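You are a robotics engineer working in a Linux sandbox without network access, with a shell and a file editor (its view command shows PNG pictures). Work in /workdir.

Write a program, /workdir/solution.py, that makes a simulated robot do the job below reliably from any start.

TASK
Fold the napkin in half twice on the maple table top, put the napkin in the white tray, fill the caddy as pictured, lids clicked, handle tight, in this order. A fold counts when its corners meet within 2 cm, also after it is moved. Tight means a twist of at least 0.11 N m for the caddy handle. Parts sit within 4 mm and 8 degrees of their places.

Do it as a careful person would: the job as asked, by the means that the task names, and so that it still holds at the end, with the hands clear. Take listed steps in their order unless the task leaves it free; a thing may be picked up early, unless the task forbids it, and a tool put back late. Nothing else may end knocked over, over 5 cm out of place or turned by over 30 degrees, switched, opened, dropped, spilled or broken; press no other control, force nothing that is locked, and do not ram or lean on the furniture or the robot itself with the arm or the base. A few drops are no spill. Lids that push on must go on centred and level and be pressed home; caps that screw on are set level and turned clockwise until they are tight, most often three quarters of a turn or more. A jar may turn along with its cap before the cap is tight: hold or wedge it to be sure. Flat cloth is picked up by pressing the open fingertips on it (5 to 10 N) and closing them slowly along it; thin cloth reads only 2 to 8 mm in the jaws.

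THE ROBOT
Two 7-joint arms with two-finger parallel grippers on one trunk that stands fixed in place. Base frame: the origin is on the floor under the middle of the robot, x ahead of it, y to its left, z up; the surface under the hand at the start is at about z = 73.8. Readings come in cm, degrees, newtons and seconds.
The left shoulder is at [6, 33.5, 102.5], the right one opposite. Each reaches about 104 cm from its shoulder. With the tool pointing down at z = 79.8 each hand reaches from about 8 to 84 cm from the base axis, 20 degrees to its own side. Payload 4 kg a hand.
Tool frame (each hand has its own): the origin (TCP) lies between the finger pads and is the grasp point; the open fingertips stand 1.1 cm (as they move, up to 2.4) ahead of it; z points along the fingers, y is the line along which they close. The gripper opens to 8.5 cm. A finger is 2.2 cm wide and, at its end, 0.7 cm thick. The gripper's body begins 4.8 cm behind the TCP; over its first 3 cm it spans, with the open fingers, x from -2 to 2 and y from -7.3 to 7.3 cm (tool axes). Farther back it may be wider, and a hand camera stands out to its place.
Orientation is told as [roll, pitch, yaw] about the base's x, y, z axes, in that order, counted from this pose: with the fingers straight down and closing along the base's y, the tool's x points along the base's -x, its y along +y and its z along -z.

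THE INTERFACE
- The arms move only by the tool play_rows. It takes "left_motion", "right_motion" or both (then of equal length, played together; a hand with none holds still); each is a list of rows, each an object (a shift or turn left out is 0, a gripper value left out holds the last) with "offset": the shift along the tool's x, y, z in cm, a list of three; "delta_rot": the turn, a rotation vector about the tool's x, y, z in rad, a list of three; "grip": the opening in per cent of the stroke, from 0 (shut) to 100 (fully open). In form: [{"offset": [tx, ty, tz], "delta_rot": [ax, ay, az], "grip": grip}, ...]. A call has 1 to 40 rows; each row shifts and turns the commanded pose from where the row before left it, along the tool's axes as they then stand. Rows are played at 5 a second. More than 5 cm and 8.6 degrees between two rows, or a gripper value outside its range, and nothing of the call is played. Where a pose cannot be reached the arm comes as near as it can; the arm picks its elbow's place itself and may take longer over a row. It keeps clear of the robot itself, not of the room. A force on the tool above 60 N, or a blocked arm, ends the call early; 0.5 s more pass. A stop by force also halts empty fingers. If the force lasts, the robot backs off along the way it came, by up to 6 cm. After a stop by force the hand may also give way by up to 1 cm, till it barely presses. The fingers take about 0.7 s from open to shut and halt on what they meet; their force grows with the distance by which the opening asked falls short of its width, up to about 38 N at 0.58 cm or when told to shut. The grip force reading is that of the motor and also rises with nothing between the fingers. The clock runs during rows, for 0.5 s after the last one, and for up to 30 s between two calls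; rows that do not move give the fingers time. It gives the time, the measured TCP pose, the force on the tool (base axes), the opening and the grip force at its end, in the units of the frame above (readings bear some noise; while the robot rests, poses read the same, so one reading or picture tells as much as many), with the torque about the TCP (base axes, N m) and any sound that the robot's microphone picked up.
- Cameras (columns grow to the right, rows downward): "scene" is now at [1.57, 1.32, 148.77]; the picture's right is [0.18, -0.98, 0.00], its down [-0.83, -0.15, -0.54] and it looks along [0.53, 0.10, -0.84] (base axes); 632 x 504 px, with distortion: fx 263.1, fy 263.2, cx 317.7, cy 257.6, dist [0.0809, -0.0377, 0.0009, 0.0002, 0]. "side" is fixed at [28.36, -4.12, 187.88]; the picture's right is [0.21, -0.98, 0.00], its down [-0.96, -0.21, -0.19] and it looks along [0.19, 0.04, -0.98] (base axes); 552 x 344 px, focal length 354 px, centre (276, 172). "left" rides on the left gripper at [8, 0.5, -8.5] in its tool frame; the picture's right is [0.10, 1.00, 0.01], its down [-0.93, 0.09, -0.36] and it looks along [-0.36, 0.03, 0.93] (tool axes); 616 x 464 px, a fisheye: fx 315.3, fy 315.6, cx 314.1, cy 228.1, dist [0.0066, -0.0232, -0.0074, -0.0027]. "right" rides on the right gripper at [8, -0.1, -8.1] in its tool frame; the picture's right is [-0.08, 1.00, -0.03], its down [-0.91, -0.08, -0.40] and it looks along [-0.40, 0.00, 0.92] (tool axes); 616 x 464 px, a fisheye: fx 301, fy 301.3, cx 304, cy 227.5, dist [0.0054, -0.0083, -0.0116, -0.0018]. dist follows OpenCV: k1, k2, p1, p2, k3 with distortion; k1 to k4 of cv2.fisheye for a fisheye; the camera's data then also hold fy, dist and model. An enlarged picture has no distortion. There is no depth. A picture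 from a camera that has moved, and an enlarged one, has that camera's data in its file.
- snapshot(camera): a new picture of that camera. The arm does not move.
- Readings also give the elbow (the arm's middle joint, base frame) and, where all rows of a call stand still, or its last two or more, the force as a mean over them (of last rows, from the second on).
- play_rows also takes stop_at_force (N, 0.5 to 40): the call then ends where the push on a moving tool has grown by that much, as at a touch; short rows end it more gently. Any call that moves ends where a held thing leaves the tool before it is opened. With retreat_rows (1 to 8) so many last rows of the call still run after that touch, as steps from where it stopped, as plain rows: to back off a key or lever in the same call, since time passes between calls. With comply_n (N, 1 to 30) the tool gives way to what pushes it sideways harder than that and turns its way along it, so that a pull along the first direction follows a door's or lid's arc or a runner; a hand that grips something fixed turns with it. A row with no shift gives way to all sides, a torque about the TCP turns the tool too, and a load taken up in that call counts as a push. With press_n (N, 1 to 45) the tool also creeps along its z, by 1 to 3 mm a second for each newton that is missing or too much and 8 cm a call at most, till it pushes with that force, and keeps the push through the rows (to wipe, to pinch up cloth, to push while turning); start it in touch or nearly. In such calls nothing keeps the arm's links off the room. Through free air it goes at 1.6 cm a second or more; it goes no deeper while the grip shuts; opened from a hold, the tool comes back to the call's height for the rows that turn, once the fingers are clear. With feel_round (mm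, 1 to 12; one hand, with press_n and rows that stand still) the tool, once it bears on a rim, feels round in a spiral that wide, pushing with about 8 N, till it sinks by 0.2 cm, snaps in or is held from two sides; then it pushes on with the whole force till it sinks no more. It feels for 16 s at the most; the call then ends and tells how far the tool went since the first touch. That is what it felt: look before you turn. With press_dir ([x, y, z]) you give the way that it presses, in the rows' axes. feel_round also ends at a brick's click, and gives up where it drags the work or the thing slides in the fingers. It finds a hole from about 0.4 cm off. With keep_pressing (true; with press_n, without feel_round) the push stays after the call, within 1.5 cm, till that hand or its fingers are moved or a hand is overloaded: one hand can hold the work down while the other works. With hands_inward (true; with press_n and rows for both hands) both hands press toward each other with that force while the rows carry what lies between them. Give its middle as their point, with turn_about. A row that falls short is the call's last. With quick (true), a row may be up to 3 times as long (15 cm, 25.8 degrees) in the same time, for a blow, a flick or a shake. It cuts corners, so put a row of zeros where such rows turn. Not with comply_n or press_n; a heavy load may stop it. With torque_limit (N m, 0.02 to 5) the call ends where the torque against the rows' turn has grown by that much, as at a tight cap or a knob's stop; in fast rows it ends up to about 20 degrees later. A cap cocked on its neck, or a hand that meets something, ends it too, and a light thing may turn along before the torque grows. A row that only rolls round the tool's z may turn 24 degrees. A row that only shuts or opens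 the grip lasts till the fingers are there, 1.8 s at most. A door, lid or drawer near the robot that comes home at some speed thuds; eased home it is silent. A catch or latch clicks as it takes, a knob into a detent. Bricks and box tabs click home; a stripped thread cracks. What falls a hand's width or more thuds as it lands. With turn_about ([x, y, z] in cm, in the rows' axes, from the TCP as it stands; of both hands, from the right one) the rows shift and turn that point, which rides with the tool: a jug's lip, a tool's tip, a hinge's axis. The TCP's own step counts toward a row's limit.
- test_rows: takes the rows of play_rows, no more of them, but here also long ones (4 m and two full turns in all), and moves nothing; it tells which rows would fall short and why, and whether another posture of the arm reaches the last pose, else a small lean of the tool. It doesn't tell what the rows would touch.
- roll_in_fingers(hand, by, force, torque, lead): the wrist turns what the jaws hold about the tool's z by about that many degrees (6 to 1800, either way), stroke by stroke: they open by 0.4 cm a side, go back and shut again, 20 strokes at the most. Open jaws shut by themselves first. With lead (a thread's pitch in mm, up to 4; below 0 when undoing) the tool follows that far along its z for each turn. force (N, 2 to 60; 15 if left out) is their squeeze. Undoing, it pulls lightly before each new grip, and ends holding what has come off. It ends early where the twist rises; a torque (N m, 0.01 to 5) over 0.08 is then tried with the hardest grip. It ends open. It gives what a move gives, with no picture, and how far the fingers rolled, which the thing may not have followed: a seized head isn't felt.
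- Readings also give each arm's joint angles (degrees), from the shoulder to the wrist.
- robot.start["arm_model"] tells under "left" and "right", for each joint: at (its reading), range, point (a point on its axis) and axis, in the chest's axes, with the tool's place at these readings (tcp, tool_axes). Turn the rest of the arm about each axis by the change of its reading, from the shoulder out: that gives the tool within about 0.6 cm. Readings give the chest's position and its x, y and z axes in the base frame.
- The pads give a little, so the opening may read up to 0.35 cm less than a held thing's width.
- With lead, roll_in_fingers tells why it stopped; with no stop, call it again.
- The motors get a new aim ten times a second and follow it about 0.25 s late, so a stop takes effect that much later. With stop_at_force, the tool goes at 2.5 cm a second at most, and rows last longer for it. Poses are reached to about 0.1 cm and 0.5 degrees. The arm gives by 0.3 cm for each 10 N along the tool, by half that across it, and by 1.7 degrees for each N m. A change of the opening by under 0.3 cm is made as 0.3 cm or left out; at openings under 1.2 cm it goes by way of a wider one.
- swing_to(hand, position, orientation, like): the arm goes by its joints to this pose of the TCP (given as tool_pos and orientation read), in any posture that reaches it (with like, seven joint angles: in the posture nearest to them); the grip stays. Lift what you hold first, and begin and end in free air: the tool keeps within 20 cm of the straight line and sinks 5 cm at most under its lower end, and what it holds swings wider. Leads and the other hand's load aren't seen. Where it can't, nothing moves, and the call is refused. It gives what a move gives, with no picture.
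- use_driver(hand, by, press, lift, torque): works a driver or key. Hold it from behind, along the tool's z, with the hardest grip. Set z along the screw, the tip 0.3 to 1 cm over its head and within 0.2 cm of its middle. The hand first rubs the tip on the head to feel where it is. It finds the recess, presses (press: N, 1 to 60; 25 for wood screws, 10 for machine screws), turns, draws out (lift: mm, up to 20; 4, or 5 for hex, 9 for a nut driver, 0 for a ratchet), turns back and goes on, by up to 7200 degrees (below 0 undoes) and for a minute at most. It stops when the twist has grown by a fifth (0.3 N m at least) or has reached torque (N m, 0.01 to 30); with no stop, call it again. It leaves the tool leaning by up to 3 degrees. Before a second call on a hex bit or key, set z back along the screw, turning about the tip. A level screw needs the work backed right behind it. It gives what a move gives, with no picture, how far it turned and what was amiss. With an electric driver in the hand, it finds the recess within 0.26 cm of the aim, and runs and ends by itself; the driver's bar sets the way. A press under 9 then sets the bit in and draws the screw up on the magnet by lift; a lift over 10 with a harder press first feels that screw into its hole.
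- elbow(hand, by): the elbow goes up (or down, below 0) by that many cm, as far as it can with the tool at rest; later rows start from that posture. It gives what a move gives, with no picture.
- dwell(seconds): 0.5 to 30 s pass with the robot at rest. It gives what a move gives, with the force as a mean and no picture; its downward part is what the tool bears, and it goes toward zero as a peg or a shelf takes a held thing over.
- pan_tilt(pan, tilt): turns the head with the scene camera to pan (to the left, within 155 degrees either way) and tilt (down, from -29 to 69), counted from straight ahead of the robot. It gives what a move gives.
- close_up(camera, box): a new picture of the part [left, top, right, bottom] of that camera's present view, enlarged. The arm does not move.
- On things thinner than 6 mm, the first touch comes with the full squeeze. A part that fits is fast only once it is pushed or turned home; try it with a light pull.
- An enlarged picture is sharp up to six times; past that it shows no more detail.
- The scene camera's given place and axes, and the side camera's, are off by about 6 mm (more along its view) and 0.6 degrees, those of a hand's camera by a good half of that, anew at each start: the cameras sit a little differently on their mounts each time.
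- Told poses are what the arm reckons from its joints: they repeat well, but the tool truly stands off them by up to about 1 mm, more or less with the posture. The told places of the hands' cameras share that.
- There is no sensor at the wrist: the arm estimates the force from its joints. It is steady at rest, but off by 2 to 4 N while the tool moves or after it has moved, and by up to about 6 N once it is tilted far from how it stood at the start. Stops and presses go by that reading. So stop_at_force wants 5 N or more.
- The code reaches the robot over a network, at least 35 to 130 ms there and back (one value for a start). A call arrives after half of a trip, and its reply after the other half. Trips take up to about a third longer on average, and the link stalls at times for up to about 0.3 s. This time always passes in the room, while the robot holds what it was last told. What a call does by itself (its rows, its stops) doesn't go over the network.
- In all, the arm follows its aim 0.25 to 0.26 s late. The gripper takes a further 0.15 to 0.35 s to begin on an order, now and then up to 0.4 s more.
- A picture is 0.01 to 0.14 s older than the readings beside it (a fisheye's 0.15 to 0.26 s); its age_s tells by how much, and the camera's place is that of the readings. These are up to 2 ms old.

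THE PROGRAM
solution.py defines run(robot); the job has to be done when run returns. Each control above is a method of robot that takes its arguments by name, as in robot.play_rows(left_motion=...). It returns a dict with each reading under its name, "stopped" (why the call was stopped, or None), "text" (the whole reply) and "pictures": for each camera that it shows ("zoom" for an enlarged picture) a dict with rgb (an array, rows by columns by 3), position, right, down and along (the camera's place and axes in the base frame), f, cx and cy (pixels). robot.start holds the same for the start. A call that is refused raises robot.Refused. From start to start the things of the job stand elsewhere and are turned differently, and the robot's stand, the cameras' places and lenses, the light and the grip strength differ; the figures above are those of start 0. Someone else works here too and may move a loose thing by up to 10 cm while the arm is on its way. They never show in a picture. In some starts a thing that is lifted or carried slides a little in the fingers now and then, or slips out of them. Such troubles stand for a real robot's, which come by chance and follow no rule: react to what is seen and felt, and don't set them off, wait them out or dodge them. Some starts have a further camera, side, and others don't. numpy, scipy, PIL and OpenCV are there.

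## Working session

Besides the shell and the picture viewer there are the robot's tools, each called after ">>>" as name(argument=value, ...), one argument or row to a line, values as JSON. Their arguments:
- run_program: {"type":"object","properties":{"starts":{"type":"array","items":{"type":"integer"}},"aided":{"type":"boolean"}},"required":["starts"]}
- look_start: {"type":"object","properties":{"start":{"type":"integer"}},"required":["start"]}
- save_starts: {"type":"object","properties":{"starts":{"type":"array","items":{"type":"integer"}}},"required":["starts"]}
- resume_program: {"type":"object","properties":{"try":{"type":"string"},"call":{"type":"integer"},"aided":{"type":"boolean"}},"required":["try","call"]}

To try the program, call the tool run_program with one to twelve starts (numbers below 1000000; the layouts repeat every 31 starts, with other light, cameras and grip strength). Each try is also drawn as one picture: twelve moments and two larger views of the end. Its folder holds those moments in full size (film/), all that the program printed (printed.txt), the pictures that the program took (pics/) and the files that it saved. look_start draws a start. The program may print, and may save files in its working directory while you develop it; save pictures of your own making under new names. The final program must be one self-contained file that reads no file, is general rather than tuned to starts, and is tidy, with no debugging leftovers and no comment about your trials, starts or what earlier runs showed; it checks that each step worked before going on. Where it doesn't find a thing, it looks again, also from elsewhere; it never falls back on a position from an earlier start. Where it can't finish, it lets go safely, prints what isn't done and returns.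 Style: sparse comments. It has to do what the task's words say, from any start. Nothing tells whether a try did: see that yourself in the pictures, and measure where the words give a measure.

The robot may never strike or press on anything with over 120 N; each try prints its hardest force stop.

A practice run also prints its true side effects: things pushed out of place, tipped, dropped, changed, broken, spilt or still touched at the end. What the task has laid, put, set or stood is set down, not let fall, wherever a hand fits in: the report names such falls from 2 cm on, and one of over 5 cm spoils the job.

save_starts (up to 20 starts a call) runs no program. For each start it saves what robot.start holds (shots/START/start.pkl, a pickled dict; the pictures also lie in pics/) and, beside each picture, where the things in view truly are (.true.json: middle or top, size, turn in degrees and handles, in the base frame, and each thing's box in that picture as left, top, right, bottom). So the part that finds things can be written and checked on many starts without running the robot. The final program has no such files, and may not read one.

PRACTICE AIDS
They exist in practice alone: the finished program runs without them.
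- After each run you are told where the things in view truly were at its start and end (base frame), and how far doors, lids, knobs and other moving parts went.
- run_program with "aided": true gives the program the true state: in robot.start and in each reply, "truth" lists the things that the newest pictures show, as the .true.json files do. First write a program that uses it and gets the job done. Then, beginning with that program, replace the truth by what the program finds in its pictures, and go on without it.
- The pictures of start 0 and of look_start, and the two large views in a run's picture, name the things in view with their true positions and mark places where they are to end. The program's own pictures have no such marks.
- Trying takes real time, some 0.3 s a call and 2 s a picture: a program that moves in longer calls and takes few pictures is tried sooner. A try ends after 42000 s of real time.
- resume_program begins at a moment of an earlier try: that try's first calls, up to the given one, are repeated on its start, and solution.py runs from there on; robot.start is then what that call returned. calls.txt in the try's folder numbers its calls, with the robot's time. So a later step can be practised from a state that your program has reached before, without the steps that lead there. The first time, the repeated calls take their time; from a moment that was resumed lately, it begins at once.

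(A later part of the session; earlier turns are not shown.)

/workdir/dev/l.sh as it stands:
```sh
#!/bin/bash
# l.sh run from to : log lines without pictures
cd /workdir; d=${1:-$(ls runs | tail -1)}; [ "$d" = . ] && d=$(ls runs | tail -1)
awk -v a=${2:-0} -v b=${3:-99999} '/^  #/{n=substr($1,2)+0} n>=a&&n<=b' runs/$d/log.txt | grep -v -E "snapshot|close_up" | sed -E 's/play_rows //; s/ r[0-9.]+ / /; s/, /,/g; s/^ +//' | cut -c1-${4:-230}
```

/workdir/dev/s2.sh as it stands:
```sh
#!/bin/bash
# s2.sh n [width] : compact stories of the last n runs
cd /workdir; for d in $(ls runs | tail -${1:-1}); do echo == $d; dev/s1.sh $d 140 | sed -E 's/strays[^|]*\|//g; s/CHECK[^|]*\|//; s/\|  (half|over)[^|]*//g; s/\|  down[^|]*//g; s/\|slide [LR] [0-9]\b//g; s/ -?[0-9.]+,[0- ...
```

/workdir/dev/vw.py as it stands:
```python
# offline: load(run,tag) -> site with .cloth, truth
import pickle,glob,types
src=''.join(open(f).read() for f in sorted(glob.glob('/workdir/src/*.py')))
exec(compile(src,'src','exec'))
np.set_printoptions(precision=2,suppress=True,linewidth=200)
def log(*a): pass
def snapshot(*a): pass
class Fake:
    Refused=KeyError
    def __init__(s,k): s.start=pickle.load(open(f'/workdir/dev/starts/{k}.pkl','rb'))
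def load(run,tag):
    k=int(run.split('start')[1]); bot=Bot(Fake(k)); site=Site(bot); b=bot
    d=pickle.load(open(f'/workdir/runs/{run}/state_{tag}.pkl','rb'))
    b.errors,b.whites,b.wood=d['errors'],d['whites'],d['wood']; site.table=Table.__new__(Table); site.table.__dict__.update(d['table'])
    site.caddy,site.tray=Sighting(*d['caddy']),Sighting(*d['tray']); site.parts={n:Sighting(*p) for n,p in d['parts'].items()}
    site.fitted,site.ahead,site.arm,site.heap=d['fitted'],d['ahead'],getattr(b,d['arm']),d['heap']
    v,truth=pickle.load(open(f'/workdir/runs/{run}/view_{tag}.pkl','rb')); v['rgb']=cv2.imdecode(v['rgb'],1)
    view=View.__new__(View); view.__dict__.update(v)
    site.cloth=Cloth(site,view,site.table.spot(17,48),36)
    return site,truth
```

```bash
cd /workdir; python3 dev/f1.py 138; python3 dev/f2.py 138; python3 dev/f3.py 138
```

```text
138/6:12    26.56 26.49  31.8 g 0.19 0.19 | low z [-4.9 -4.4] [-4.9 -4.8] top [-4.7 -4.8] | in [ 0.1  0.1] left [-0.5 -0.3] |  [ 31.54  16.23 518.69   0.89]
138/12:9    26.41 26.78  31.9 g 0.15 0.2 | low z [-4.8 -3.9] [-6.5 -6.1] top [-6.  -6.2] | in [ 0.8  0.5] left [-0.3 -0.1] |  [ 32.11  16.1  514.82   0.9 ]
138/6    over  0.3, 0.2 -1.0,-0.9 -0.9,-1.0 | after  0.3,-0.0  1.3,-1.4  1.1,-1.0 | 1.9 1.9
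138/12   over -0.2, 0.8 -2.7, 0.1 -2.8,-0.0 | after -0.1, 0.5 -0.6,-0.5 -0.9,-0.8 | 1.5
run     bite  acr | tip   acr  h lean | sum  drag over after gain | across pred after | in-out len
138/12   2.2  0.7 |-3.0 -0.1 1.5 -14 |-0.7  0.7 -2.7 -0.7  0.7 |-0.8 -0.9 | 0.3  [ 16.23  17.26 
138/6    2.8  0.6 |-2.6  0.4 1.3 -33 | 0.1 -0.0 -1.1  1.1  0.9 |-0.2 -1.1 | 0.2  [ 16.68  16.72 
```

```bash
cd /workdir && diff <(sed -n '/def corner_hold/,/def ply_holds/p' src_v14/i_napkin.py) <(sed -n '/def corner_hold/,/def ply_holds/p' src/i_napkin.py); diff <(sed -n '/def take_hem/,/def draw_in/p' src_v14/i_napkin.py) <(sed -n '/def take_hem/,/def draw_in/p' src/i_napkin.py); for s in 0 3 5; do echo == $s; grep -v "^  #" runs/138_start$s/log.txt | cut -c1-130 | head -60 | tail -42; done
```

```text
1c1
<     def corner_hold(self, corner, edge):
---
>     def corner_hold(self, corner, edge, slant=0):
3,4c3,4
<         border, toward = self.site.cloth.border, corner.yaw + 90 * edge
<         xy = corner.xy + 3.6 * way(toward) + 0.85 * way(corner.yaw + 90 * (1 - edge))
---
>         border, toward, side = self.site.cloth.border, corner.yaw + 90 * edge, 2 * edge - 1
>         xy = corner.xy + spun((5.95, -0.85 * side), toward) - 2.35 * way(toward + side * slant)
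6c6
<         return Hold(20 + 60 * plainness, Pinch(xy, toward, 4.7, 14, True), corner.yaw + 45, 2 * edge - 1)
---
>         return Hold(20 + 60 * plainness - slant, Pinch(xy, toward + side * slant, 4.7, 14, True), corner.yaw + 45, side)
2,10c2,12
<         """Pinch two neighbouring corners at once, where they lie free."""
<         if self.site.cloth.near_corners():
<             first, second = self.site.cloth.near_corners()
<             pinches = [self.corner_hold(corner, edge).pinch._replace(force=15 + 2 * self.hems_taken)
<                        for corner, edge in ((first, 1), (second, 0))]
<             plan = min(self.plan(*pinches), self.plan(*pinches[::-1]), key=lambda plan: plan.cost)
<             if plan.cost < 120 and self.is_free(np.array([pinch.xy for pinch in pinches])).all():
<                 with contextlib.suppress(Missed):
<                     self.draper.pinch(plan)
---
>         """Pinch two neighbouring corners at once, where they lie free. A slanting pinch lets a hand lean out farther."""
>         corners, options = self.site.cloth.near_corners(), []
>         for slants in itertools.product((0, 15, 30), repeat=2) if corners else ():
>             pinches = [self.corner_hold(*place).pinch._replace(force=15 + 2 * self.hems_taken)
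>                        for place in zip(corners, (1, 0), slants)]
>             if self.is_free(np.array([pinch.xy for pinch in pinches])).all():
>                 options += [(plan.cost + 2 * sum(slants), plan) for plan in (self.plan(*pinches), self.plan(*pinches[::-1]))]
>         _, plan = min(options, key=lambda option: option[0], default=(0, None))
>         if plan and plan.cost < 140:
>             with contextlib.suppress(Missed):
>                 self.draper.pinch(plan)
== 0
take -43 (4.7, 14, True) proper
pinched 0 [('left', [14.7, 45.7], 0.49)]
stretched 19.1 -> 28.3 pull 2.3 1
NAP 5 call 101 0.41
NAP 6 call 103 0.41
take 13 (5.6, 14, False) 
pinched 10 [('right', [6.1, 59.2], 0.61)]
stretched 17.8 -> 18.6 pull 0.9 1
NAP 7 call 123 0.25
take 39 (5.4, 14, False) 
pinched 7 [('right', [17.6, 36.4], 0.41)]
hands would meet [ 1.6  0.8  0.  -0.6 -1.1 -1.3 -1.2 -0.9 -0.3  0.2  0.9  1.8  2.8]
NAP 8 call 136 0.4
NAP 9 call 138 0.3
NAP 10 call 140 0.21
take 16 (5.6, 14, False) 
pinched 1 [('left', [9.1, 35.0], 0.23)]
stretched 27.4 -> 37.0 pull 2.4 1
NAP 11 call 153 0.21
NAP 12 call 167 0.28
take -31 (4.7, 14, True) 
pinched 2 [('right', [14.4, 48.8], 0.41)]
NAP 13 call 175 0.23
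take 7 (5.4, 14, False) 
pinched 1 [('left', [8.5, 47.4], 0.29)]
stretched 21.9 -> 24.7 pull 1.3 1
NAP 14 call 189 0.36
take 5 (5.4, 14, False) 
pinched 1 [('right', [5.3, 29.8], 0.29)]
stretched 29.9 -> 38.9 pull 3.4 1
NAP 15 call 206 0.2
take -63 (4.7, 14, True) proper
pinched 3 [('left', [18.0, 46.8], 0.35)]
stretched 19.1 -> 25.5 pull 2.8 1
NAP 16 call 226 0.29
take 13 (5.4, 14, False) 
pinched 2 [('right', [5.9, 51.5], 0.41)]
hands would meet [ 2.5  1.9  1.5  1.2  0.9  0.8  0.9  0.7  0.2 -0.2 -0.6 -0.9 -1.1 -1.2 -1.3 -1.3 -1.2 -1.  -0.7 -0.7]
NAP 17 call 244 0.29
take -57 (4.7, 14, True) proper
pinched 47 [('left', [8.4, 34.5], 0.43)]
carried [('right', 0.1, 0), ('left', 1.5, 2)]
== 3
NAP 2 call 66 0.31
take -100 (4.7, 14, True) proper
pinched 0 [('left', [4.6, 46.8], 0.23)]
stretched 26.0 -> 40.7 pull 2.3 1
NAP 3 call 80 0.24
take -82 (4.7, 14, True) proper
pinched 0 [('right', [14.2, 41.9], 0.44)]
hands would meet [ 1.   0.1 -0.6 -0.9 -1.3 -1.4 -1.3]
NAP 4 call 98 0.36
NAP 5 call 100 0.32
take -147 (4.7, 14, True) proper
pinched 4 [('left', [3.1, 42.8], 0.56)]
stretched 26.9 -> 40.9 pull 2.6 1
NAP 6 call 114 0.3
take -88 (4.7, 14, True) proper
pinched 0 [('right', [15.9, 38.4], 0.64)]
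stretched 22.0 -> 30.4 pull 2.1 1
NAP 7 call 134 0.32
take 40 (5.6, 14, False) 
pinched 7 [('right', [17.9, 24.7], 0.56)]
stretched 31.7 -> 40.8 pull 2.6 1
NAP 8 call 151 0.18
NAP 9 call 165 0.28
take -7 (5.4, 14, False) 
pinched 1 [('right', [19.0, 48.1], 0.52)]
NAP 10 call 173 0.27
take -145 (4.7, 14, True) proper
pinched 6 [('left', [5.0, 41.5], 0.2)]
stretched 21.8 -> 41.0 pull 2.6 1
NAP 11 call 187 0.29
take -92 (4.7, 14, True) proper
pinched 1 [('right', [14.5, 39.7], 0.2)]
stretched 20.8 -> 31.2 pull 3.2 1
NAP 12 call 205 0.85
NAP 13 call 207 0.84
NAP 14 call 221 0.89
pinched 3 [('left', [5.9, 57.5], 0.72), ('right', [6.8, 27.0], 0.6)]
stretched 30.0 -> 31.4 pull 0.9 5
NAP 15 call 237 0.82
lengths [25.65 26.45] span 31.4 side [ 16.89 -15.  ]
NAP 16 call 251 0.84
NAPKIN FAILED the napkin does not lie folded in the tray
== 5
strays {'purple lid': 0, 'yellow lid': 1}
strays {'yellow lid': 1}
take -15 (5.6, 14, False) 
pinched 1 [('right', [24.4, 40.3], 0.45)]
NAP 1 call 86 0.22
take 66 (5.4, 14, False) 
pinched 13 [('left', [12.9, 39.4], 0.73)]
stretched 15.7 -> 23.9 pull 2.8 1
NAP 2 call 101 0.38
take -117 (4.7, 14, True) proper
pinched 2 [('left', [15.7, 56.1], 0.17)]
stretched 22.9 -> 32.8 pull 3.6 1
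NAP 3 call 118 0.35
take 12 (5.6, 14, False) 
pinched 0 [('right', [13.3, 36.1], 0.76)]
stretched 23.4 -> 29.8 pull 2.3 1
NAP 4 call 138 0.65
NAP 5 call 154 0.66
pinched 4 [('left', [12.1, 56.7], 0.59), ('right', [5.3, 28.4], 0.45)]
stretched 27.8 -> 31.5 pull 0.7 1
NAP 6 call 166 0.82
NAP 7 call 180 0.89
pinched 18 [('left', [4.3, 55.6], 0.2), ('right', [31.7, 55.4], 0.64)]
carried [('left', 0.8, 1), ('right', 1.9, 1)]
stretched 27.3 -> 28.9 pull 2.5 1
NAP 8 call 195 0.77
NAP 9 call 209 0.8
take -79 (4.7, 14, True) proper
pinched 13 [('right', [28.9, 56.2], 0.45)]
NAP 10 call 217 0.39
NAP 11 call 219 0.34
NAP 12 call 221 0.26
take 23 (5.4, 14, False) 
pinched 8 [('left', [8.2, 38.1], 0.67)]
stretched 25.2 -> 40.3 pull 5.1 1
NAP 13 call 235 0.27
take 20 (5.6, 14, False) 
pinched 0 [('left', [15.8, 49.7], 0.48)]
stretched 22.9 -> 32.1 pull 3.4 1
NAP 14 call 255 0.7
NAP 15 call 269 0.74
NAPKIN FAILED the napkin does not lie folded in the tray
```

```bash
cd /workdir && for f in src/*.py; do diff src_v14/$(basename $f) $f | grep '^[<>]' | cut -c1-170; done | grep -v "DEV" | head -120; for r in 11[0-9] 12[0-5]; do grep -H "NAPKIN" runs/${r}_*/log.txt 2>/dev/null | sed 's/runs.//; s/.log.txt//' | cut -c1-40 | tr '\n' ' '; done
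```

```text
< BACK_ARCH = [(19.6, 8.5), (14.6, 10.7), (11.6, 10.7), (8.6, 9.3), (5.1, 6.5), (0.6, 2.8), (0.6, 0.6)]
> BACK_ARCH = [(18, 8.5), (13, 10.7), (10, 10.7), (7, 9.3), (3.5, 6.5), (0.3, 2.8), (0.3, 0.6), (-0.8, 0.6)]
< ARCH = [(0.02, 4), (0.08, 7.3), (0.17, 10), (0.29, 11.8), (0.42, 12.5), (0.55, 12), (0.68, 9), (0.8, 5.8), (0.91, 3), (1, 1.4)]
> ARCH = [(0.02, 3.8), (0.08, 6.8), (0.17, 9.3), (0.29, 11.2), (0.42, 12.2), (0.55, 12), (0.68, 10.4), (0.81, 7.8), (0.92, 4.8),
>         (0.98, 2.6), (1, 1.4)]
> def hand_room(first, second, gaps=(0, 0)):
>     """The room between the two hands for each pairing of their poses."""
>     a, b = (np.array([pos + hand_balls(gap)[:, :3] @ R.T for *_, pos, R in poses]) for poses, gap in zip((first, second), gaps))
>     radii = hand_balls(0)[:, 3]
>     return (np.linalg.norm(a[:, None, :, None] - b[None, :, None], axis=-1) - radii - radii[:, None]).min((2, 3))
> 
> 
<     hands, forearms = [], []
<     for arm, stances, gap in zip(arms, options, gaps):
<         hands.append(np.array([pos + hand_balls(gap)[:, :3] @ R.T for _, pos, R in stances]))
<         forearms.append(np.array([np.linspace(arm.shoulder, pos - WRIST * R[:, 2], 16) for _, pos, R in stances]))
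<     hands, forearms = (np.linalg.norm(a[:, None, :, None] - b[None, :, None], axis=-1) for a, b in (hands, forearms))
<     radii = hand_balls(0)[:, 3]
<     return 30 * np.maximum(0, 3 - (hands - radii - radii[:, None]).min((2, 3))) + 12 * np.maximum(0, apart - forearms.min((2, 3)))
>     a, b = (np.array([np.linspace(arm.shoulder, pos - WRIST * R[:, 2], 16) for _, pos, R in stances])
>             for arm, stances in zip(arms, options))
>     forearms = np.linalg.norm(a[:, None, :, None] - b[None, :, None], axis=-1).min((2, 3))
>     return 30 * np.maximum(0, 3 - hand_room(*options, gaps)) + 12 * np.maximum(0, apart - forearms)
>         if len(poses) == 2:
>             self.keep_apart(poses)
>     def keep_apart(self, tracks):
>         """If the hands would meet on their way, the one that has held the cloth longer lets go."""
>         room = np.diag(hand_room(*tracks.values()))
>         if room.min() < min(1, room[0] - 0.5):
>             self.let_go(list(tracks)[:1])
>             raise Slipped('the hands hold the napkin too close together')
> 
<         """Open the outer fingers only, so that the hem falls over the table's edge and cannot tuck under."""
<         bot, inward, gaps = self.bot, at(self.site.table.inward, 0), np.linspace(1, 4, 4)
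>         """Loosen the grip, then open the outer fingers only, so that the hem falls over the table's edge."""
>         bot, inward, gaps = self.bot, at(self.site.table.inward, 0), np.linspace(2, 4, 3)
<         bot.play({arm: arm.rows([(arm.pos - inward * gap / 2, arm.axes) for gap in gaps], gaps) for arm in bot.arms})
>         bot.play({arm: [{'grip': 16}] for arm in bot.arms})
>         bot.play({arm: arm.rows([(arm.pos - inward * (gap - 1) / 2, arm.axes) for gap in gaps], gaps) for arm in bot.arms})
>     LEAN, SHORT = 50., (3.8, 3.0)
<                 lean = lean + share * ((-25, 15 * (arm is self.arm)) @ self.frame - lean)
>                 lean = lean + share * (((-40, 15) if arm is self.arm else (-self.LEAN, 0)) @ self.frame - lean)
<     def drawn(self, target):
<         """Where the far corner has got to while this end was taken up."""
<         before = (self.site.cloth.spots @ self.frame[0]).max()
<         self.site.look_at_cloth(self.corner + (NAPKIN / 2, 8) @ self.frame)
<         pull = before - (self.site.cloth.spots @ self.frame[0]).max()
<         return target - self.frame[0] * (pull if -1 < pull < 2.5 else 0.8)
< 
<         bites = {arm: (-2.6, (arm.tip[:2] - self.corner) @ self.frame[1] - 0.1), other: (-2.6, STRIP_WIDTH - 0.8)}
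>         bites = {arm: (-self.SHORT[0], (arm.tip[:2] - self.corner) @ self.frame[1]), other: (-self.SHORT[1], STRIP_WIDTH - 0.8)}
<             target = self.drawn(target)
<     def corner_hold(self, corner, edge):
>     def corner_hold(self, corner, edge, slant=0):
<         border, toward = self.site.cloth.border, corner.yaw + 90 * edge
<         xy = corner.xy + 3.6 * way(toward) + 0.85 * way(corner.yaw + 90 * (1 - edge))
>         border, toward, side = self.site.cloth.border, corner.yaw + 90 * edge, 2 * edge - 1
>         xy = corner.xy + spun((5.95, -0.85 * side), toward) - 2.35 * way(toward + side * slant)
<         return Hold(20 + 60 * plainness, Pinch(xy, toward, 4.7, 14, True), corner.yaw + 45, 2 * edge - 1)
>         return Hold(20 + 60 * plainness - slant, Pinch(xy, toward + side * slant, 4.7, 14, True), corner.yaw + 45, side)
<         """Pinch two neighbouring corners at once, where they lie free."""
<         if self.site.cloth.near_corners():
<             first, second = self.site.cloth.near_corners()
<             pinches = [self.corner_hold(corner, edge).pinch._replace(force=15 + 2 * self.hems_taken)
<                        for corner, edge in ((first, 1), (second, 0))]
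<             plan = min(self.plan(*pinches), self.plan(*pinches[::-1]), key=lambda plan: plan.cost)
<             if plan.cost < 120 and self.is_free(np.array([pinch.xy for pinch in pinches])).all():
<                 with contextlib.suppress(Missed):
<                     self.draper.pinch(plan)
>         """Pinch two neighbouring corners at once, where they lie free. A slanting pinch lets a hand lean out farther."""
>         corners, options = self.site.cloth.near_corners(), []
>         for slants in itertools.product((0, 15, 30), repeat=2) if corners else ():
>             pinches = [self.corner_hold(*place).pinch._replace(force=15 + 2 * self.hems_taken)
>                        for place in zip(corners, (1, 0), slants)]
>             if self.is_free(np.array([pinch.xy for pinch in pinches])).all():
>                 options += [(plan.cost + 2 * sum(slants), plan) for plan in (self.plan(*pinches), self.plan(*pinches[::-1]))]
>         _, plan = min(options, key=lambda option: option[0], default=(0, None))
>         if plan and plan.cost < 140:
>             with contextlib.suppress(Missed):
>                 self.draper.pinch(plan)
<         draper.drag_in(side, length - 3)
>         draper.drag_in(side, length - 4.6)
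<         self.slide_strip(np.array([table.spot(-4.6, side + end * NAPKIN / 2) for end in (1, -1)]))
>         self.slide_strip(np.array([table.spot(-5.2, side + end * NAPKIN / 2) for end in (1, -1)]))
110_start29:NAPKIN FAILED the napkin doe 113_start10:NAPKIN FAILED the napkin doe 113_start14:NAPKIN FAILED the napkin doe 113_start17:NAPKIN FAILED the napkin doe 113_start3:NAPKIN FAILED the napkin does 114_start10:NAPKIN FAILED the napkin doe 114_start14:NAPKIN FAILED the napkin doe 114_start17:NAPKIN FAILED the napkin doe 114_start3:NAPKIN DONE 451.5 115_start10:NAPKIN DONE 432.5 115_start14:NAPKIN DONE 464.2 115_start19:NAPKIN FAILED the arms canno 115_start23:NAPKIN FAILED the napkin doe 115_start5:NAPKIN FAILED the napkin does 115_start8:NAPKIN DONE 517.1 116_start0:NAPKIN FAILED the napkin does 116_start1:NAPKIN FAILED the napkin does 116_start12:NAPKIN FAILED the napkin doe 116_start19:NAPKIN FAILED the napkin doe 116_start22:NAPKIN FAILED the napkin doe 116_start26:NAPKIN DONE 545.5 116_start29:NAPKIN FAILED the napkin doe 116_start7:NAPKIN DONE 476.4 120_start11:NAPKIN FAILED the napkin doe 120_start13:NAPKIN FAILED the napkin doe 120_start15:NAPKIN DONE 383.7 120_start16:NAPKIN DONE 469.9 120_start18:NAPKIN FAILED the napkin doe 120_start2:NAPKIN DONE 489.7 120_start30:NAPKIN FAILED the napkin doe 120_start4:NAPKIN DONE 553.1 120_start6:NAPKIN DONE 431.3 120_start9:NAPKIN DONE 414.3 122_start11:NAPKIN FAILED the napkin doe 122_start20:NAPKIN DONE 802.2 122_start21:NAPKIN FAILED the napkin doe 122_start22:NAPKIN FAILED the napkin doe 122_start24:NAPKIN DONE 609.5 122_start25:NAPKIN FAILED the napkin doe 122_start27:NAPKIN FAILED the napkin doe 122_start28:NAPKIN FAILED the napkin doe 
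```

```bash
cd /workdir && cat dev/s3.sh; dev/s3.sh 12 1400
```

```text
#!/bin/bash
# s3.sh n [width] : very compact stories
cd /workdir; dev/s2.sh $1 9999 | sed -E 's/\| beneath[^|]*//g; s/\| opened[^|]*/|fold1/g; s/\| taken [^|]* g ([0-9.]+) ([0-9.]+) c([0-9]+)/|take \1 \2 c\3/g; s/\|packet [^ ]+ /|pk /g; s/\|lane[^|]*//; s/\|pull[^|]*\|N[^|]*\|arc[^|]*/|fold2/g; s/\|lengths ([0-9.]+ [0-9.]+)[^|]*/|len \1/g; s/place T([a-z])[a-z]+ /T\1 /g; s/P [0-9]+ ([LR]),[-0-9.]+,[0-9.]+,([0-9.]+)(,R,[^|]*)?/\1\2/g; s/\|track ([0-9]+ [0-9]+)[^|]*/|tow \1/g; s/N([0-9]+) 0\.(5|4)[0-9]* near ([0-9.]+) ([0-9.]+) ([0-9.]+) [0-9.]+ spread [0-9.]+/N\1 \3,\4,\5/g; s/near [0-9. ]+spread/spr/g; s/\|N([0-9]+) 0\./ \1:./g; s/\|twists[^|]* ([-0-9.]+)/|tw \1/g' | cut -c1-${2:-1800}
== 138_start0
N0 0.29|Tu L 62 51|To L 34 167|R0.2 1:.27 2:.26 3:.22|L0.2|str 41.1/0.8 4:.26|L0.49|str 28.3/2.3 5:.41 6:.41|R0.61|str 18.6/0.9 7:.25|R0.41|hands would meet 1.6 0.8 0. -0.6 -1.1 -1.3 -1.2 -0.9 -0.3 0.2 0.9 1.8 2.8 8:.4 9:.3 10:.21|L0.23|str 37.0/2.4 11:.21 12:.28|R0.41 13:.23|L0.29|str 24.7/1.3 14:.36|R0.29|str 38.9/3.4 15:.2|L0.35|str 25.5/2.8 16:.29|R0.41|hands would meet 2.5 1.9 1.5 1.2 0.9 0.8 0.9 0.7 0.2 -0.2 -0.6 -0.9 -1.1 -1.2 -1.3 -1.3 -1.2 -1. -0.7 -0.7 17:.29|L0.43|carried R,0.1,0,L,1.5,2|str 24.7/1.9 18:.69 19:.68 20:.73|NAPKIN FAILED the napkin does not lie folded in the tray|
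== 138_start1
N0 0.24|Tu L 52 73|To L 40 146|R0.2 1:.36 2:.33|L0.24|str 40.8/1.4 3:.26|L0.48|str 31.5/2.6 4:.82 5:.82 6:.87|parts 8 254|R0.44 7:.42 8:.35 9:.41|parts 8 25|L1.04 10:.43 11:.36 12:.43|parts 8 0|R0.53|slipped R|PRINT 170 the napkin slipped out of the fingers; looking again 13:.41|parts 8 0|L0.8 14:.35 spr 29.0|R1.09|str 28.8/3.0 15:.55 16:.54 17:.57|parts 8 0|L0.2 18:.45 19:.43|R0.65|str 41.2/2.1 20:.44|L0.56|hands would meet 1.1 0.5 0.3 0.3 0.7 1.3 21:.36 22:.32|R0.2|str 41.0/1.8 23:.27|L0.65|hands would meet 0.9 0.1 -0.4 -0.6 -0.8 -0.7 24:.44 25:.42|R0.27|str 40.9/3.2 26:.35 27:.43|NAPKIN FAILED the napkin does not lie folded in the tray|
== 138_start12
N0 0.23|Tu R 22 93|To L 48 183|L0.27 1:.46 2:.41|R0.2|str 40.9/3.3 3:.43|L0.71|str 30.4/2.2 4:.85 5:.84 6:.9|L0.53|str 31.9/1.3 7:.86|len 26.41 26.78|Tu R 26 22 8:.74|fold1 9:.2,0.2,0.8|pk 32.11 16.1 514.82 0.9  10:.2,0.2,0.8|pk 32.26 16.3 520.58 0.88 11:.2,0.2,0.8|pk 31.91 16.46 525.42 0.86 12:.4,0.4,0.9|pk 31.74 16.44 525.31 0.84 13:.3,0.3,0.9|pk 31.91 16.41 527.54 0.86|take 6.0 0.24 c229|fold2 15:.27 spr 1.5|pk 16.23 17.26 277.11 0.87|NAPKIN FAILED the napkin does not lie folded in the tray|
== 138_start13
N0 0.2|Tu L 62 19|To L 54 132|R0.75 1:.13 2:.18|R0.29 3:.31|L0.52|str 27.0/1.6 4:.33|R0.41|hands would meet 3. 2.8 2.7 2.7 2.6 2.5 2.5 2.3 2. 1.7 1.4 1.1 0.9 0.8 0.7 0.7 5:.28 6:.27 7:.22|L0.2|str 37.1/0.6 8:.38|R0.23|str 30.4/2.2 9:.77 10:.76 11:.81|L0.49|str 29.2/1.5 12:.81|len 25.93 24.11 13:.88|L0.61|str 29.9/1.2 14:.82|len 26.36 24.68 15:.86|L0.49|str 31.3/1.0 16:.84|len 25.95 24.88 17:.91|L0.61 18:.35 19:.32|R0.35|str 40.4/2.8 20:.27|L0.52|str 30.9/4.5 21:.3|L0.2|str 39.6/3.1 22:.21|R0.2|hands would meet -1.8 -2.1 -2.3 -2.5 -2.7 23:.37 24:.29|L0.41|str 40.6/6.5 25:.33 26:.33|NAPKIN FAILED the napkin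 does not lie folded in the tray|
== 138_start15
N0 0.22|Tu R 34 34|To L 54 143|L0.45 1:.39 2:.35|R0.24|str 39.6/1.8 3:.28|R1.05|str 26.6/2.2 4:.3|L0.33|str 19.0/1.5 5:.25|L0.45|str 26.6/2.0 6:.29|L0.84|str 17.6/1.2 7:.24 8:.25|L0.24 9:.36 10:.31|R0.81|str 41.0/-0.7|slipped R 11:.37 12:.31|R0.24|str 39.0/2.5 13:.3|L0.21|hands would meet 2.8 2.1 1.5 1. 0.9 1.1 14:.31 15:.27|R0.84|str 41.0/1.0 16:.21|R0.33|str 26.6/1.3 17:.23 18:.25|NAPKIN FAILED the napkin does not lie folded in the tray|
== 138_start17
N0 0.24|Tu R 25 71|To L 37 149|R0.21 1:.31|L0.61|str 33.3/2.2|carried R,3.8,1,L,5.0,58|carried R,30.4,21,L,29.9,67|PRINT 88 the arms cannot carry the napkin that way; looking again|carried L,38.0,156|carried L,34.7,160|carried L,10.1,142 2:.21|R0.4|slipped R|PRINT 121 the napkin slipped out of the fingers; looking again 3:.21|R0.0 4:.21|R3.91 5:.21|L0.0 6:.21|L0.0 7:.21 8:.21|L0.0 9:.21|L0.0 10:.21|L0.0 11:.21|L0.0 12:.21 13:.21|L0.0 14:.21|L3.04 15:.21|L3.04 16:.21|<run_path>.Missed: the fingers did not catch the napkin|During handling of the above exception,another exception occurred:|ValueError: zero-size array to reduction operation maximum which has no identity|
== 138_start22
N0 0.19|Tu R 31 66|To L 53 284|L0.6 1:.17|R0.39|carried L,0.1,1,R,2.5,2|str 21.6/1.9|carried L,10.3,3,R,11.4,21|PRINT 66 the arms cannot carry the napkin that way; looking again|carried R,28.1,132|carried R,26.2,134|carried R,25.8,142 2:.23|L0.31 3:.31 4:.29|R0.21|carried L,0.1,0,R,1.5,1|str 34.9/2.2 5:.33|R0.0 6:.36|R0.21|carried L,0.1,0,R,2.2,1|str 26.3/6.3 7:.57 8:.59|L0.29 9:.41 10:.36|R0.16|carried L,0.0,0,R,1.5,1|str 40.8/1.9 11:.38|L0.39|str 31.6/2.9 12:.77 13:.76 14:.84|L0.81|str 32.0/0.9 15:.8|len 26.73 21.14 16:.8|NAPKIN FAILED the napkin does not lie folded in the tray|
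== 138_start25
N0 0.24|Tu L 56 53|To L 40 167|L0.33|carried L,1.8,1 1:.35 2:.33 3:.19|R0.53|hands would meet 2.6 2.3 1.7 1. 0.7 0.3 -0.1 -0.8 -1.3 -1.3 -0.9 -1. -1. -1. -1.4 -1.4 -1. -0.4 0.6 1.9 3.4 3.4 4:.44 5:.37|L0.2|str 40.7/2.8 6:.19 7:.29|L0.59 8:.29|R0.33|str 30.2/2.7 9:.37|L0.77|str 31.9/2.4 10:.39|L0.68|str 31.8/2.7 11:.27|L0.4|str 30.7/2.4 12:.18|R1.08|str 24.7/2.5 13:.25 14:.28|NAPKIN FAILED the napkin does not lie folded in the tray|
== 138_start3
N0 0.24|Tu R 28 56|To L 38 175|R0.2 1:.34 2:.31|L0.23|str 40.7/2.3 3:.24|R0.44|hands would meet 1. 0.1 -0.6 -0.9 -1.3 -1.4 -1.3 4:.36 5:.32|L0.56|str 40.9/2.6 6:.3|R0.64|str 30.4/2.1 7:.32|R0.56|str 40.8/2.6 8:.18 9:.28|R0.52 10:.27|L0.2|str 41.0/2.6 11:.29|R0.2|str 31.2/3.2 12:.85 13:.84 14:.89|L0.72|str 31.4/0.9 15:.82|len 25.65 26.45 16:.84|NAPKIN FAILED the napkin does not lie folded in the tray|
== 138_start30
N0 0.24|Tu R 31 82|To L 53 436|L0.2 1:.33 2:.31 3:.24|R0.27|carried L,0.1,0,R,1.7,1|str 41.0/1.5 4:.3|L0.65|str 31.1/1.3 5:.81 6:.81 7:.88|L0.2|str 31.6/2.4 8:.81|len 27.1 24.03 9:.89|L0.59|carried L,0.7,0,R,1.8,1|str 30.8/0.9 10:.82|len 26.57 23.82 11:.85|L0.41|carried L,0.7,0,R,2.0,2|str 30.3/1.7 12:.83|len 27.08 24.44 13:.89|L0.56 14:.35 15:.29|R0.2|str 40.8/3.1 16:.25|L0.53|str 31.1/2.1 17:.81 18:.81 19:.87|NAPKIN FAILED the napkin does not lie folded in the tray|
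== 138_start5
N0 0.2|Tu R 27 84|To L 27 186|R0.45 1:.22|L0.73|str 23.9/2.8 2:.38|L0.17|str 32.8/3.6 3:.35|R0.76|str 29.8/2.3 4:.65 5:.66|L0.59|str 31.5/0.7 6:.82 7:.89|L0.2|carried L,0.8,1,R,1.9,1|str 28.9/2.5 8:.77 9:.8|R0.45 10:.39 11:.34 12:.26|L0.67|str 40.3/5.1 13:.27|L0.48|str 32.1/3.4 14:.7 15:.74|NAPKIN FAILED the napkin does not lie folded in the tray|
== 138_start6
N0 0.22|Tu L 59 43|To L 43 143|L0.67 1:.39 2:.35|R0.19|str 40.8/1.1 3:.28|L0.7|hands would meet 2.6 1.8 1.2 0.7 0.3 0.2 0.3 0.7 4:.37 5:.33|R0.7|str 41.0/0.9 6:.34|L0.19|str 30.6/2.1 7:.82 8:.83 9:.89|L0.61|str 31.8/1.7 10:.86|len 26.56 26.49|Tu L 59 19 11:.75|fold1 12:.4,0.9,0.9|pk 31.54 16.23 518.69 0.89 13:.4,0.9,0.9|pk 31.71 16.3 522.18 0.9 |take 0.19 6.02 c190|fold2 15:.28 spr 1.9|pk 16.68 16.72 286.58 0.75|To L 43 119 16:.28 spr 1.9|pk 17.29 17.67 289.37 0.82|R0.19 17:.31|L1.09|str 27.0/2.8 18:.51 19:.57|NAPKIN FAILED the napkin does not lie folded in the tray|
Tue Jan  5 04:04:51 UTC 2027
```

```bash
cd /workdir && dev/l.sh 138_start17 72 96 250
```

```text
#72  t144.7 R [64.73,-1.09,79.42] [0.2,-0.2,-121.6] F[-0.1,1.1,-0.1] g0.21 j[15,69,-43,47,41,76,12] 
#73  t151.3 R [24.92,-0.72,121.82] [0.6,0.1,-141.2] F[1.0,0.3,-1.2] g0.21 j[24,16,-53,62,14,108,-33] 
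#74  t157.5 R [62.91,-11.97,85.64] [8.2,-6.8,-141.1] F[0.0,1.0,-0.2] g0.21 j[11,58,-35,58,38,80,-4] 
NAP 1 call 75 0.31
take -69 (4.7,14,True) proper
#76  t158.8 R [60.29,-12.11,85.64] [7.6,-6.7,-140.9] F[-1.2,0.8,-0.3] g0.21 j[10,55,-35,65,37,76,-7] 
#77  t164.2 L [33.7,-15.26,85.44] [0.1,49.8,-164.0] F[0.5,-0.7,2.9] g4.71 j[67,57,-32,83,74,86,-142] 
#78  t165.2 L [33.74,-15.3,82.52] [0.2,50.3,-163.8] F[1.3,0.5,2.7] g4.71 j[68,60,-30,83,75,85,-145] 
#79  t166.6 L [33.66,-15.27,76.97] [-0.2,49.8,-164.0] F[1.7,0.4,2.5] g4.71 j[69,66,-29,83,77,82,-149] 
#80 {'press_n': 14} t170.3 L [34.87,-13.14,76.73] [1.4,50.7,-163.2] F[1.2,-5.1,20.3] g0.61 j[68,65,-28,88,79,80,-153] 
pinched 79 [('left',[2.5,31.0],0.61)]
#81  t174.3 L [34.89,-12.66,78.56] [-0.2,49.8,-163.8] F[0.5,-0.5,1.7] g0.21 j[67,62,-29,88,77,80,-150] R [60.15,-12.48,88.69] [0.7,0.3,89.1] F[0.5,1.6,-0.2] g0.21 j[15,45,-10,69,8,67,-117] 
#82  t179.9 L [40.53,6.34,109.81] [1.1,50.5,105.5] F[-1.3,2.5,2.2] g0.21 j[-63,26,-93,115,158,-35,-113] R [40.73,-19.25,110.66] [0.7,0.3,89.2] F[-0.2,1.2,0.1] g0.21 j[10,9,-14,85,2,86,-115] 
#83 {'stop_at_force': 5} t187.8 L [40.7,16.19,109.74] [1.3,50.6,105.5] F[-1.1,-1.2,1.7] g0.21 j[-80,26,-91,114,152,-49,-96] stopped in row 36 (left hand): the force on the tool changed by as much as was asked; the commanded pose now lies on the row's
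stretched 24.0 -> 33.3 pull 2.2 1
#84  t188.6 L [40.7,16.13,109.74] [1.3,50.7,105.5] F[-1.8,-1.1,1.9] g0.21 j[-80,26,-91,114,152,-49,-96] 
#85  t190.4 L [27.71,13.47,109.84] [4.6,50.1,108.2] F[-0.5,-0.6,2.5] g0.21 j[-114,30,-129,130,151,-48,-105] R [27.7,-21.64,110.61] [0.5,0.1,89.4] F[1.1,4.7,-1.2] g0.21 j[10,-9,-14,103,-2,86,-114] 
#86  t198.8 L [28.59,13.27,86.73] [49.7,-15.5,177.5] F[-2.5,-3.1,1.0] g0.21 j[-49,57,-64,134,176,-24,174] R [27.91,-21.79,87.04] [9.6,0.1,89.2] F[-0.3,6.8,1.1] g0.21 j[10,16,-14,129,0,44,-115] 
#87  t199.6 L [28.49,13.25,86.73] [49.7,-15.5,177.5] F[-2.6,-2.7,0.4] g0.21 j[-49,57,-64,134,176,-24,174] R [27.96,-21.73,86.4] [9.5,0.2,89.2] F[-0.8,4.8,1.6] g0.21 j[11,17,-14,129,0,43,-116] 
carried [('right',3.8,1),('left',5.0,58)]
#88  t200.4 L [28.57,13.11,86.79] [49.4,-15.0,177.3] F[-2.4,-1.5,-0.1] g0.21 j[-49,56,-64,134,176,-24,174] R [28.4,-21.76,85.92] [9.6,0.2,89.2] F[-0.5,4.4,0.7] g0.21 j[11,18,-14,129,0,42,-115] 
carried [('right',30.4,21),('left',29.9,67)]
PRINT 88 the arms cannot carry the napkin that way; looking again
#89  t202.4 R [28.39,-21.74,85.93] [9.5,0.0,89.3] F[0.4,1.6,-0.1] g3.19 j[11,18,-14,129,0,42,-115] 
#90  t203.4 R [28.48,-21.94,87.95] [10.0,0.5,89.3] F[-0.3,0.1,-1.3] g3.19 j[10,15,-14,127,0,47,-115] 
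#91  t204.8 R [28.42,-21.93,96.02] [9.9,0.5,89.3] F[-1.0,1.5,-1.7] g3.19 j[10,6,-14,119,-2,65,-113] 
#92  t208.2 R [30.97,-57.48,106.94] [0.2,-0.1,135.2] F[-0.1,0.0,-0.3] g3.19 j[-36,6,9,96,-1,78,1] 
#93  t209.0 L [28.55,13.2,86.9] [49.2,-15.0,177.2] F[-2.0,3.4,0.1] g0.21 j[-49,56,-64,134,176,-24,174] 
#94  t210.2 L [28.62,13.09,87.06] [49.2,-14.0,176.7] F[-2.2,3.1,0.5] g0.21 j[-49,56,-64,134,176,-24,174] 
carried [('left',38.0,156)]
#95  t211.0 L [28.77,12.88,87.13] [48.7,-13.5,176.4] F[-1.6,3.0,0.4] g0.21 j[-48,55,-65,134,176,-24,174] 
carried [('left',34.7,160)]
#96  t211.9 L [28.79,12.77,87.24] [48.6,-13.6,175.9] F[-1.9,3.2,1.0] g0.21 j[-48,55,-65,134,176,-25,174] 
carried [('left',10.1,142)]
```

```bash
cd /workdir && cat src/b_robot.py | sed -n 1,200p
```

```text
STROKE = 8.5
UPPER_ARM, FOREARM, WRIST = 42.1, 31.5, 30.95
CROUCH, STRETCH = 26., 72.


class Arm:
    """Readings and kinematics of one arm."""

    def __init__(self, bot, name, model):
        self.bot, self.name = bot, name
        self.side = 1 if name == 'left' else -1
        pivots = np.array(model['point']) + bot.state['chest position']
        self.shoulder = at(pivots[0], pivots[1][2])

    def reading(self, key):
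        return np.array(self.bot.state[f'{self.name}_{key}'], float)

    pos = property(lambda self: self.reading('tool_pos'))
    joints = property(lambda self: self.reading('joint angles'))
    force = property(lambda self: self.reading('force'))
    gap = property(lambda self: float(self.reading('finger_gap')))
    tip = property(lambda self: self.pos + self.axes[:, 2] * tip_reach(self.gap))
    other = property(lambda self: self.bot.right if self.side > 0 else self.bot.left)

    @property
    def axes(self):
        return Rotation.from_euler('xyz', self.reading('orientation'), degrees=True).as_matrix() @ TOOL_DOWN

    def stretch(self, pos, R):
        return norm(pos - WRIST * R[:, 2] - self.shoulder)

    def bearing(self, pos, R=TOOL_DOWN):
        return heading(at(pos, 0) - WRIST * R[:, 2] - self.shoulder)

    def roll_of(self, pos, R):
        """The wrist's roll at a pose, roughly; its stops lie near +-175 degrees."""
        return wrap(yaw_and_lean(R)[0] - self.bearing(pos, R) - self.side * 174)

    def strain(self, pos, axes, yaws):
        """How awkward each of many poses is for the arm."""
        wrists = pos - WRIST * axes[..., 2] - self.shoulder
        stretch = np.linalg.norm(wrists, axis=-1)
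        bearing = np.arctan2(wrists[..., 1], wrists[..., 0])
        roll = np.abs(wrap(yaws - np.degrees(bearing) - self.side * 174))
        crook = np.arccos(np.clip((stretch ** 2 + FOREARM ** 2 - UPPER_ARM ** 2) / (2 * stretch * FOREARM), -1, 1))
        slope = np.arcsin(wrists[..., 2] / stretch) - crook
        forearm = np.stack([np.cos(slope) * np.cos(bearing), np.cos(slope) * np.sin(bearing), np.sin(slope)], -1)
        bend = np.degrees(np.arccos(np.clip((forearm * axes[..., 2]).sum(-1), -1, 1)))
        return (5 * np.maximum(0, stretch - 70) + 60 * np.maximum(0, stretch - STRETCH)
                + 6 * np.maximum(0, 32 - stretch) + 60 * np.maximum(0, CROUCH - stretch)
                + 2 * np.maximum(0, roll - 130) + 0.03 * roll + 6 * np.maximum(0, bend - 108))

    def within_reach(self, pos, R):
        """The nearest pose on the same level that the arm reaches."""
        wrist = pos - WRIST * R[:, 2] - self.shoulder
        limits = np.sqrt(np.maximum(0, np.square([CROUCH, STRETCH]) - wrist[2] ** 2))
        return pos + at(unit(wrist[:2]) * np.clip(norm(wrist[:2]), *limits) - wrist[:2], 0)

    def detour(self, pos, R, start, speed):
        """A path that bends round the shoulder where the wrist would come too near to it."""
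        poses = [start]
        for point, axes in self.path(pos, R, start, speed):
            poses += self.path(self.within_reach(point, axes), axes, poses[-1], 4.9)
        return poses[1:]

    def path(self, pos, R=None, start=None, speed=4.5, rows=None):
        """Poses on a straight line, the wrist rolling the way round that its stops allow."""
        p0, R0 = start or (self.pos, self.axes)
        pos, R = np.asarray(pos, float), R0 if R is None else R
        (yaw0, lean0), (yaw1, lean1) = yaw_and_lean(R0), yaw_and_lean(R)
        roll0 = self.roll_of(p0, R0)
        if angle_between(R0, self.axes) < 20:
            roll0 += 360 * round((-self.side * self.joints[6] - roll0) / 360)
        swung = wrap(self.bearing(pos, R) - self.bearing(p0, R0))
        sweep = wrap(yaw1 - yaw0)
        roll1 = roll0 + sweep - swung
        if abs(roll1) > 180 and abs(sweep) > 2:
            sweep -= 360 * np.sign(roll1)
        swing = norm(lean1 - lean0)
        least = int(np.ceil(max(1, norm(pos - p0) / speed, np.hypot(abs(sweep) + 0.4 * swing, swing) / 8)))
        n = max(least, rows or 0)
        return [(p0 + (pos - p0) * s, tool(yaw0 + sweep * s, lean0 + (lean1 - lean0) * s))
                for s in np.arange(1, n + 1) / n]

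    def rows(self, poses, gaps=None):
        p0, R0 = self.pos, self.axes
        rows = []
        for i, (p, R) in enumerate(poses):
            rows.append({'offset': (R0.T @ (p - p0)).tolist(), 'delta_rot': rotvec(R0.T @ R).tolist()})
            if gaps is not None:
                rows[-1]['grip'] = float(np.clip(100 * np.broadcast_to(gaps, len(poses))[i] / STROKE, 0, 100))
            p0, R0 = p, R
        return rows

    def play(self, rows, **options):
        return self.bot.play({self: rows}, **options)

    def move(self, pos, R=None, gap=None, speed=4.5, settle=0, **options):
        poses = self.path(pos, R, speed=speed)
        return self.play(self.rows(poses + poses[-1:] * settle, gap), **options)

    def shift(self, by, **options):
        return self.move(self.pos + by, **options)

    def grip(self, gap):
        return self.play([{'grip': float(np.clip(100 * gap / STROKE, 0, 100))}])

    def raise_elbow(self):
        if abs(self.joints[2]) > 12:
            with contextlib.suppress(Trouble):
                self.bot.call('elbow', hand=self.name, by=25)

    def swing(self, pos, R):
        """Go to a pose by the joints, into the posture with the elbow up."""
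        angles = Rotation.from_matrix(R @ TOOL_DOWN).as_euler('xyz', degrees=True)
        posture = [-self.side * self.bearing(pos, R), 30, 0, 70, 0, 80, -self.side * self.roll_of(pos, R)]
        self.bot.call('swing_to', hand=self.name, position=pos.tolist(), orientation=angles.tolist(), like=posture)


class Bot:
    """The robot's controls with its latest readings."""

    def __init__(self, robot):
        self.robot = robot
        self.state = dict(robot.start)
        self.left, self.right = self.arms = [Arm(self, n, robot.start['arm_model'][n]) for n in ('left', 'right')]
        self.views = {name: View(p) for name, p in robot.start['pictures'].items()}
        self.mounts = {a.name: (a.axes.T @ (self.views[a.name].eye - a.pos), self.views[a.name].axes @ a.axes)
                       for a in self.arms}
        self.errors = {camera: np.zeros(6) for camera in self.views}
        self.whites = {camera: 0j for camera in self.views}
        self.wood = 0j
        self.clicks = 0

    def call(self, control, **arguments):
        try:
            reply = getattr(self.robot, control)(**arguments)
        except self.robot.Refused as refusal:
            raise Trouble(f'the robot refused a move: {refusal}') from refusal
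        self.state.update(reply)
        self.clicks += bool(re.search(r'heard.*(snap|click)', reply.get('text') or ''))
        return reply

    def play(self, motions, **options):
        """Play rows of one or both arms; gives why they were stopped, or None."""
        count = max(len(rows) for rows in motions.values())
        for first in range(0, count, 40):
            parts = {f'{arm.name}_motion': (rows + [{}] * (count - len(rows)))[first:first + 40]
                     for arm, rows in motions.items()}
            stopped = self.call('play_rows', **parts, **options)['stopped']
            if stopped:
                return stopped
        return None

    def move_both(self, goals, speed=4.5, gap=None, **options):
        n = max(len(arm.path(*goal, speed=speed)) for arm, goal in goals.items())
        return self.play({arm: arm.rows(arm.path(*goal, rows=n), gap) for arm, goal in goals.items()}, **options)

    def wait(self, seconds):
        self.call('dwell', seconds=seconds)

    def look(self, camera):
        self.views[camera] = View(self.call('snapshot', camera=camera)['pictures'][camera])
        return self.corrected(camera, self.views[camera])

    def corrected(self, camera, view):
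        view = view.remounted(self.errors[camera], self.lens(camera).axes)
        view.white, view.wood = self.whites[camera], self.wood
        return view

    def lens(self, camera):
        """The camera's present geometry as told, without taking a picture."""
        view = copy.copy(self.views[camera])
        if camera in self.mounts:
            arm = getattr(self, camera)
            view.eye, view.axes = arm.pos + arm.axes @ self.mounts[camera][0], self.mounts[camera][1] @ arm.axes.T
        return view

    def enlarge(self, camera, middle, share):
        size = self.views[camera].size
        half = size * share / 2
        middle = np.clip(middle, half, size - half)
        box = [int(round(v)) for v in (*(middle - half), *(middle + half))]
        return self.corrected(camera, View(self.call('close_up', camera=camera, box=box)['pictures']['zoom']))

    def zoom(self, camera, point, radius):
        lens = self.lens(camera)
        offset = np.asarray(point) - lens.eye
        depth = norm(offset) if camera in self.mounts else (offset @ lens.axes[2]) ** 2 / norm(offset)
        share = np.clip(2 * lens.focal[0] * np.arctan(radius / depth) / lens.size[1], 1 / 6, 0.9)
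        return self.enlarge(camera, lens.project(point), share)

    def panorama(self):
        whole, share = self.look('scene'), 0.27
        middles = np.array(list(itertools.product((-1.5, -0.5, 0.5, 1.5), (0.5, -0.5)))) * 0.88 * share * whole.size
        return stitch(whole, [self.enlarge('scene', whole.centre + middle, share) for middle in middles])
```

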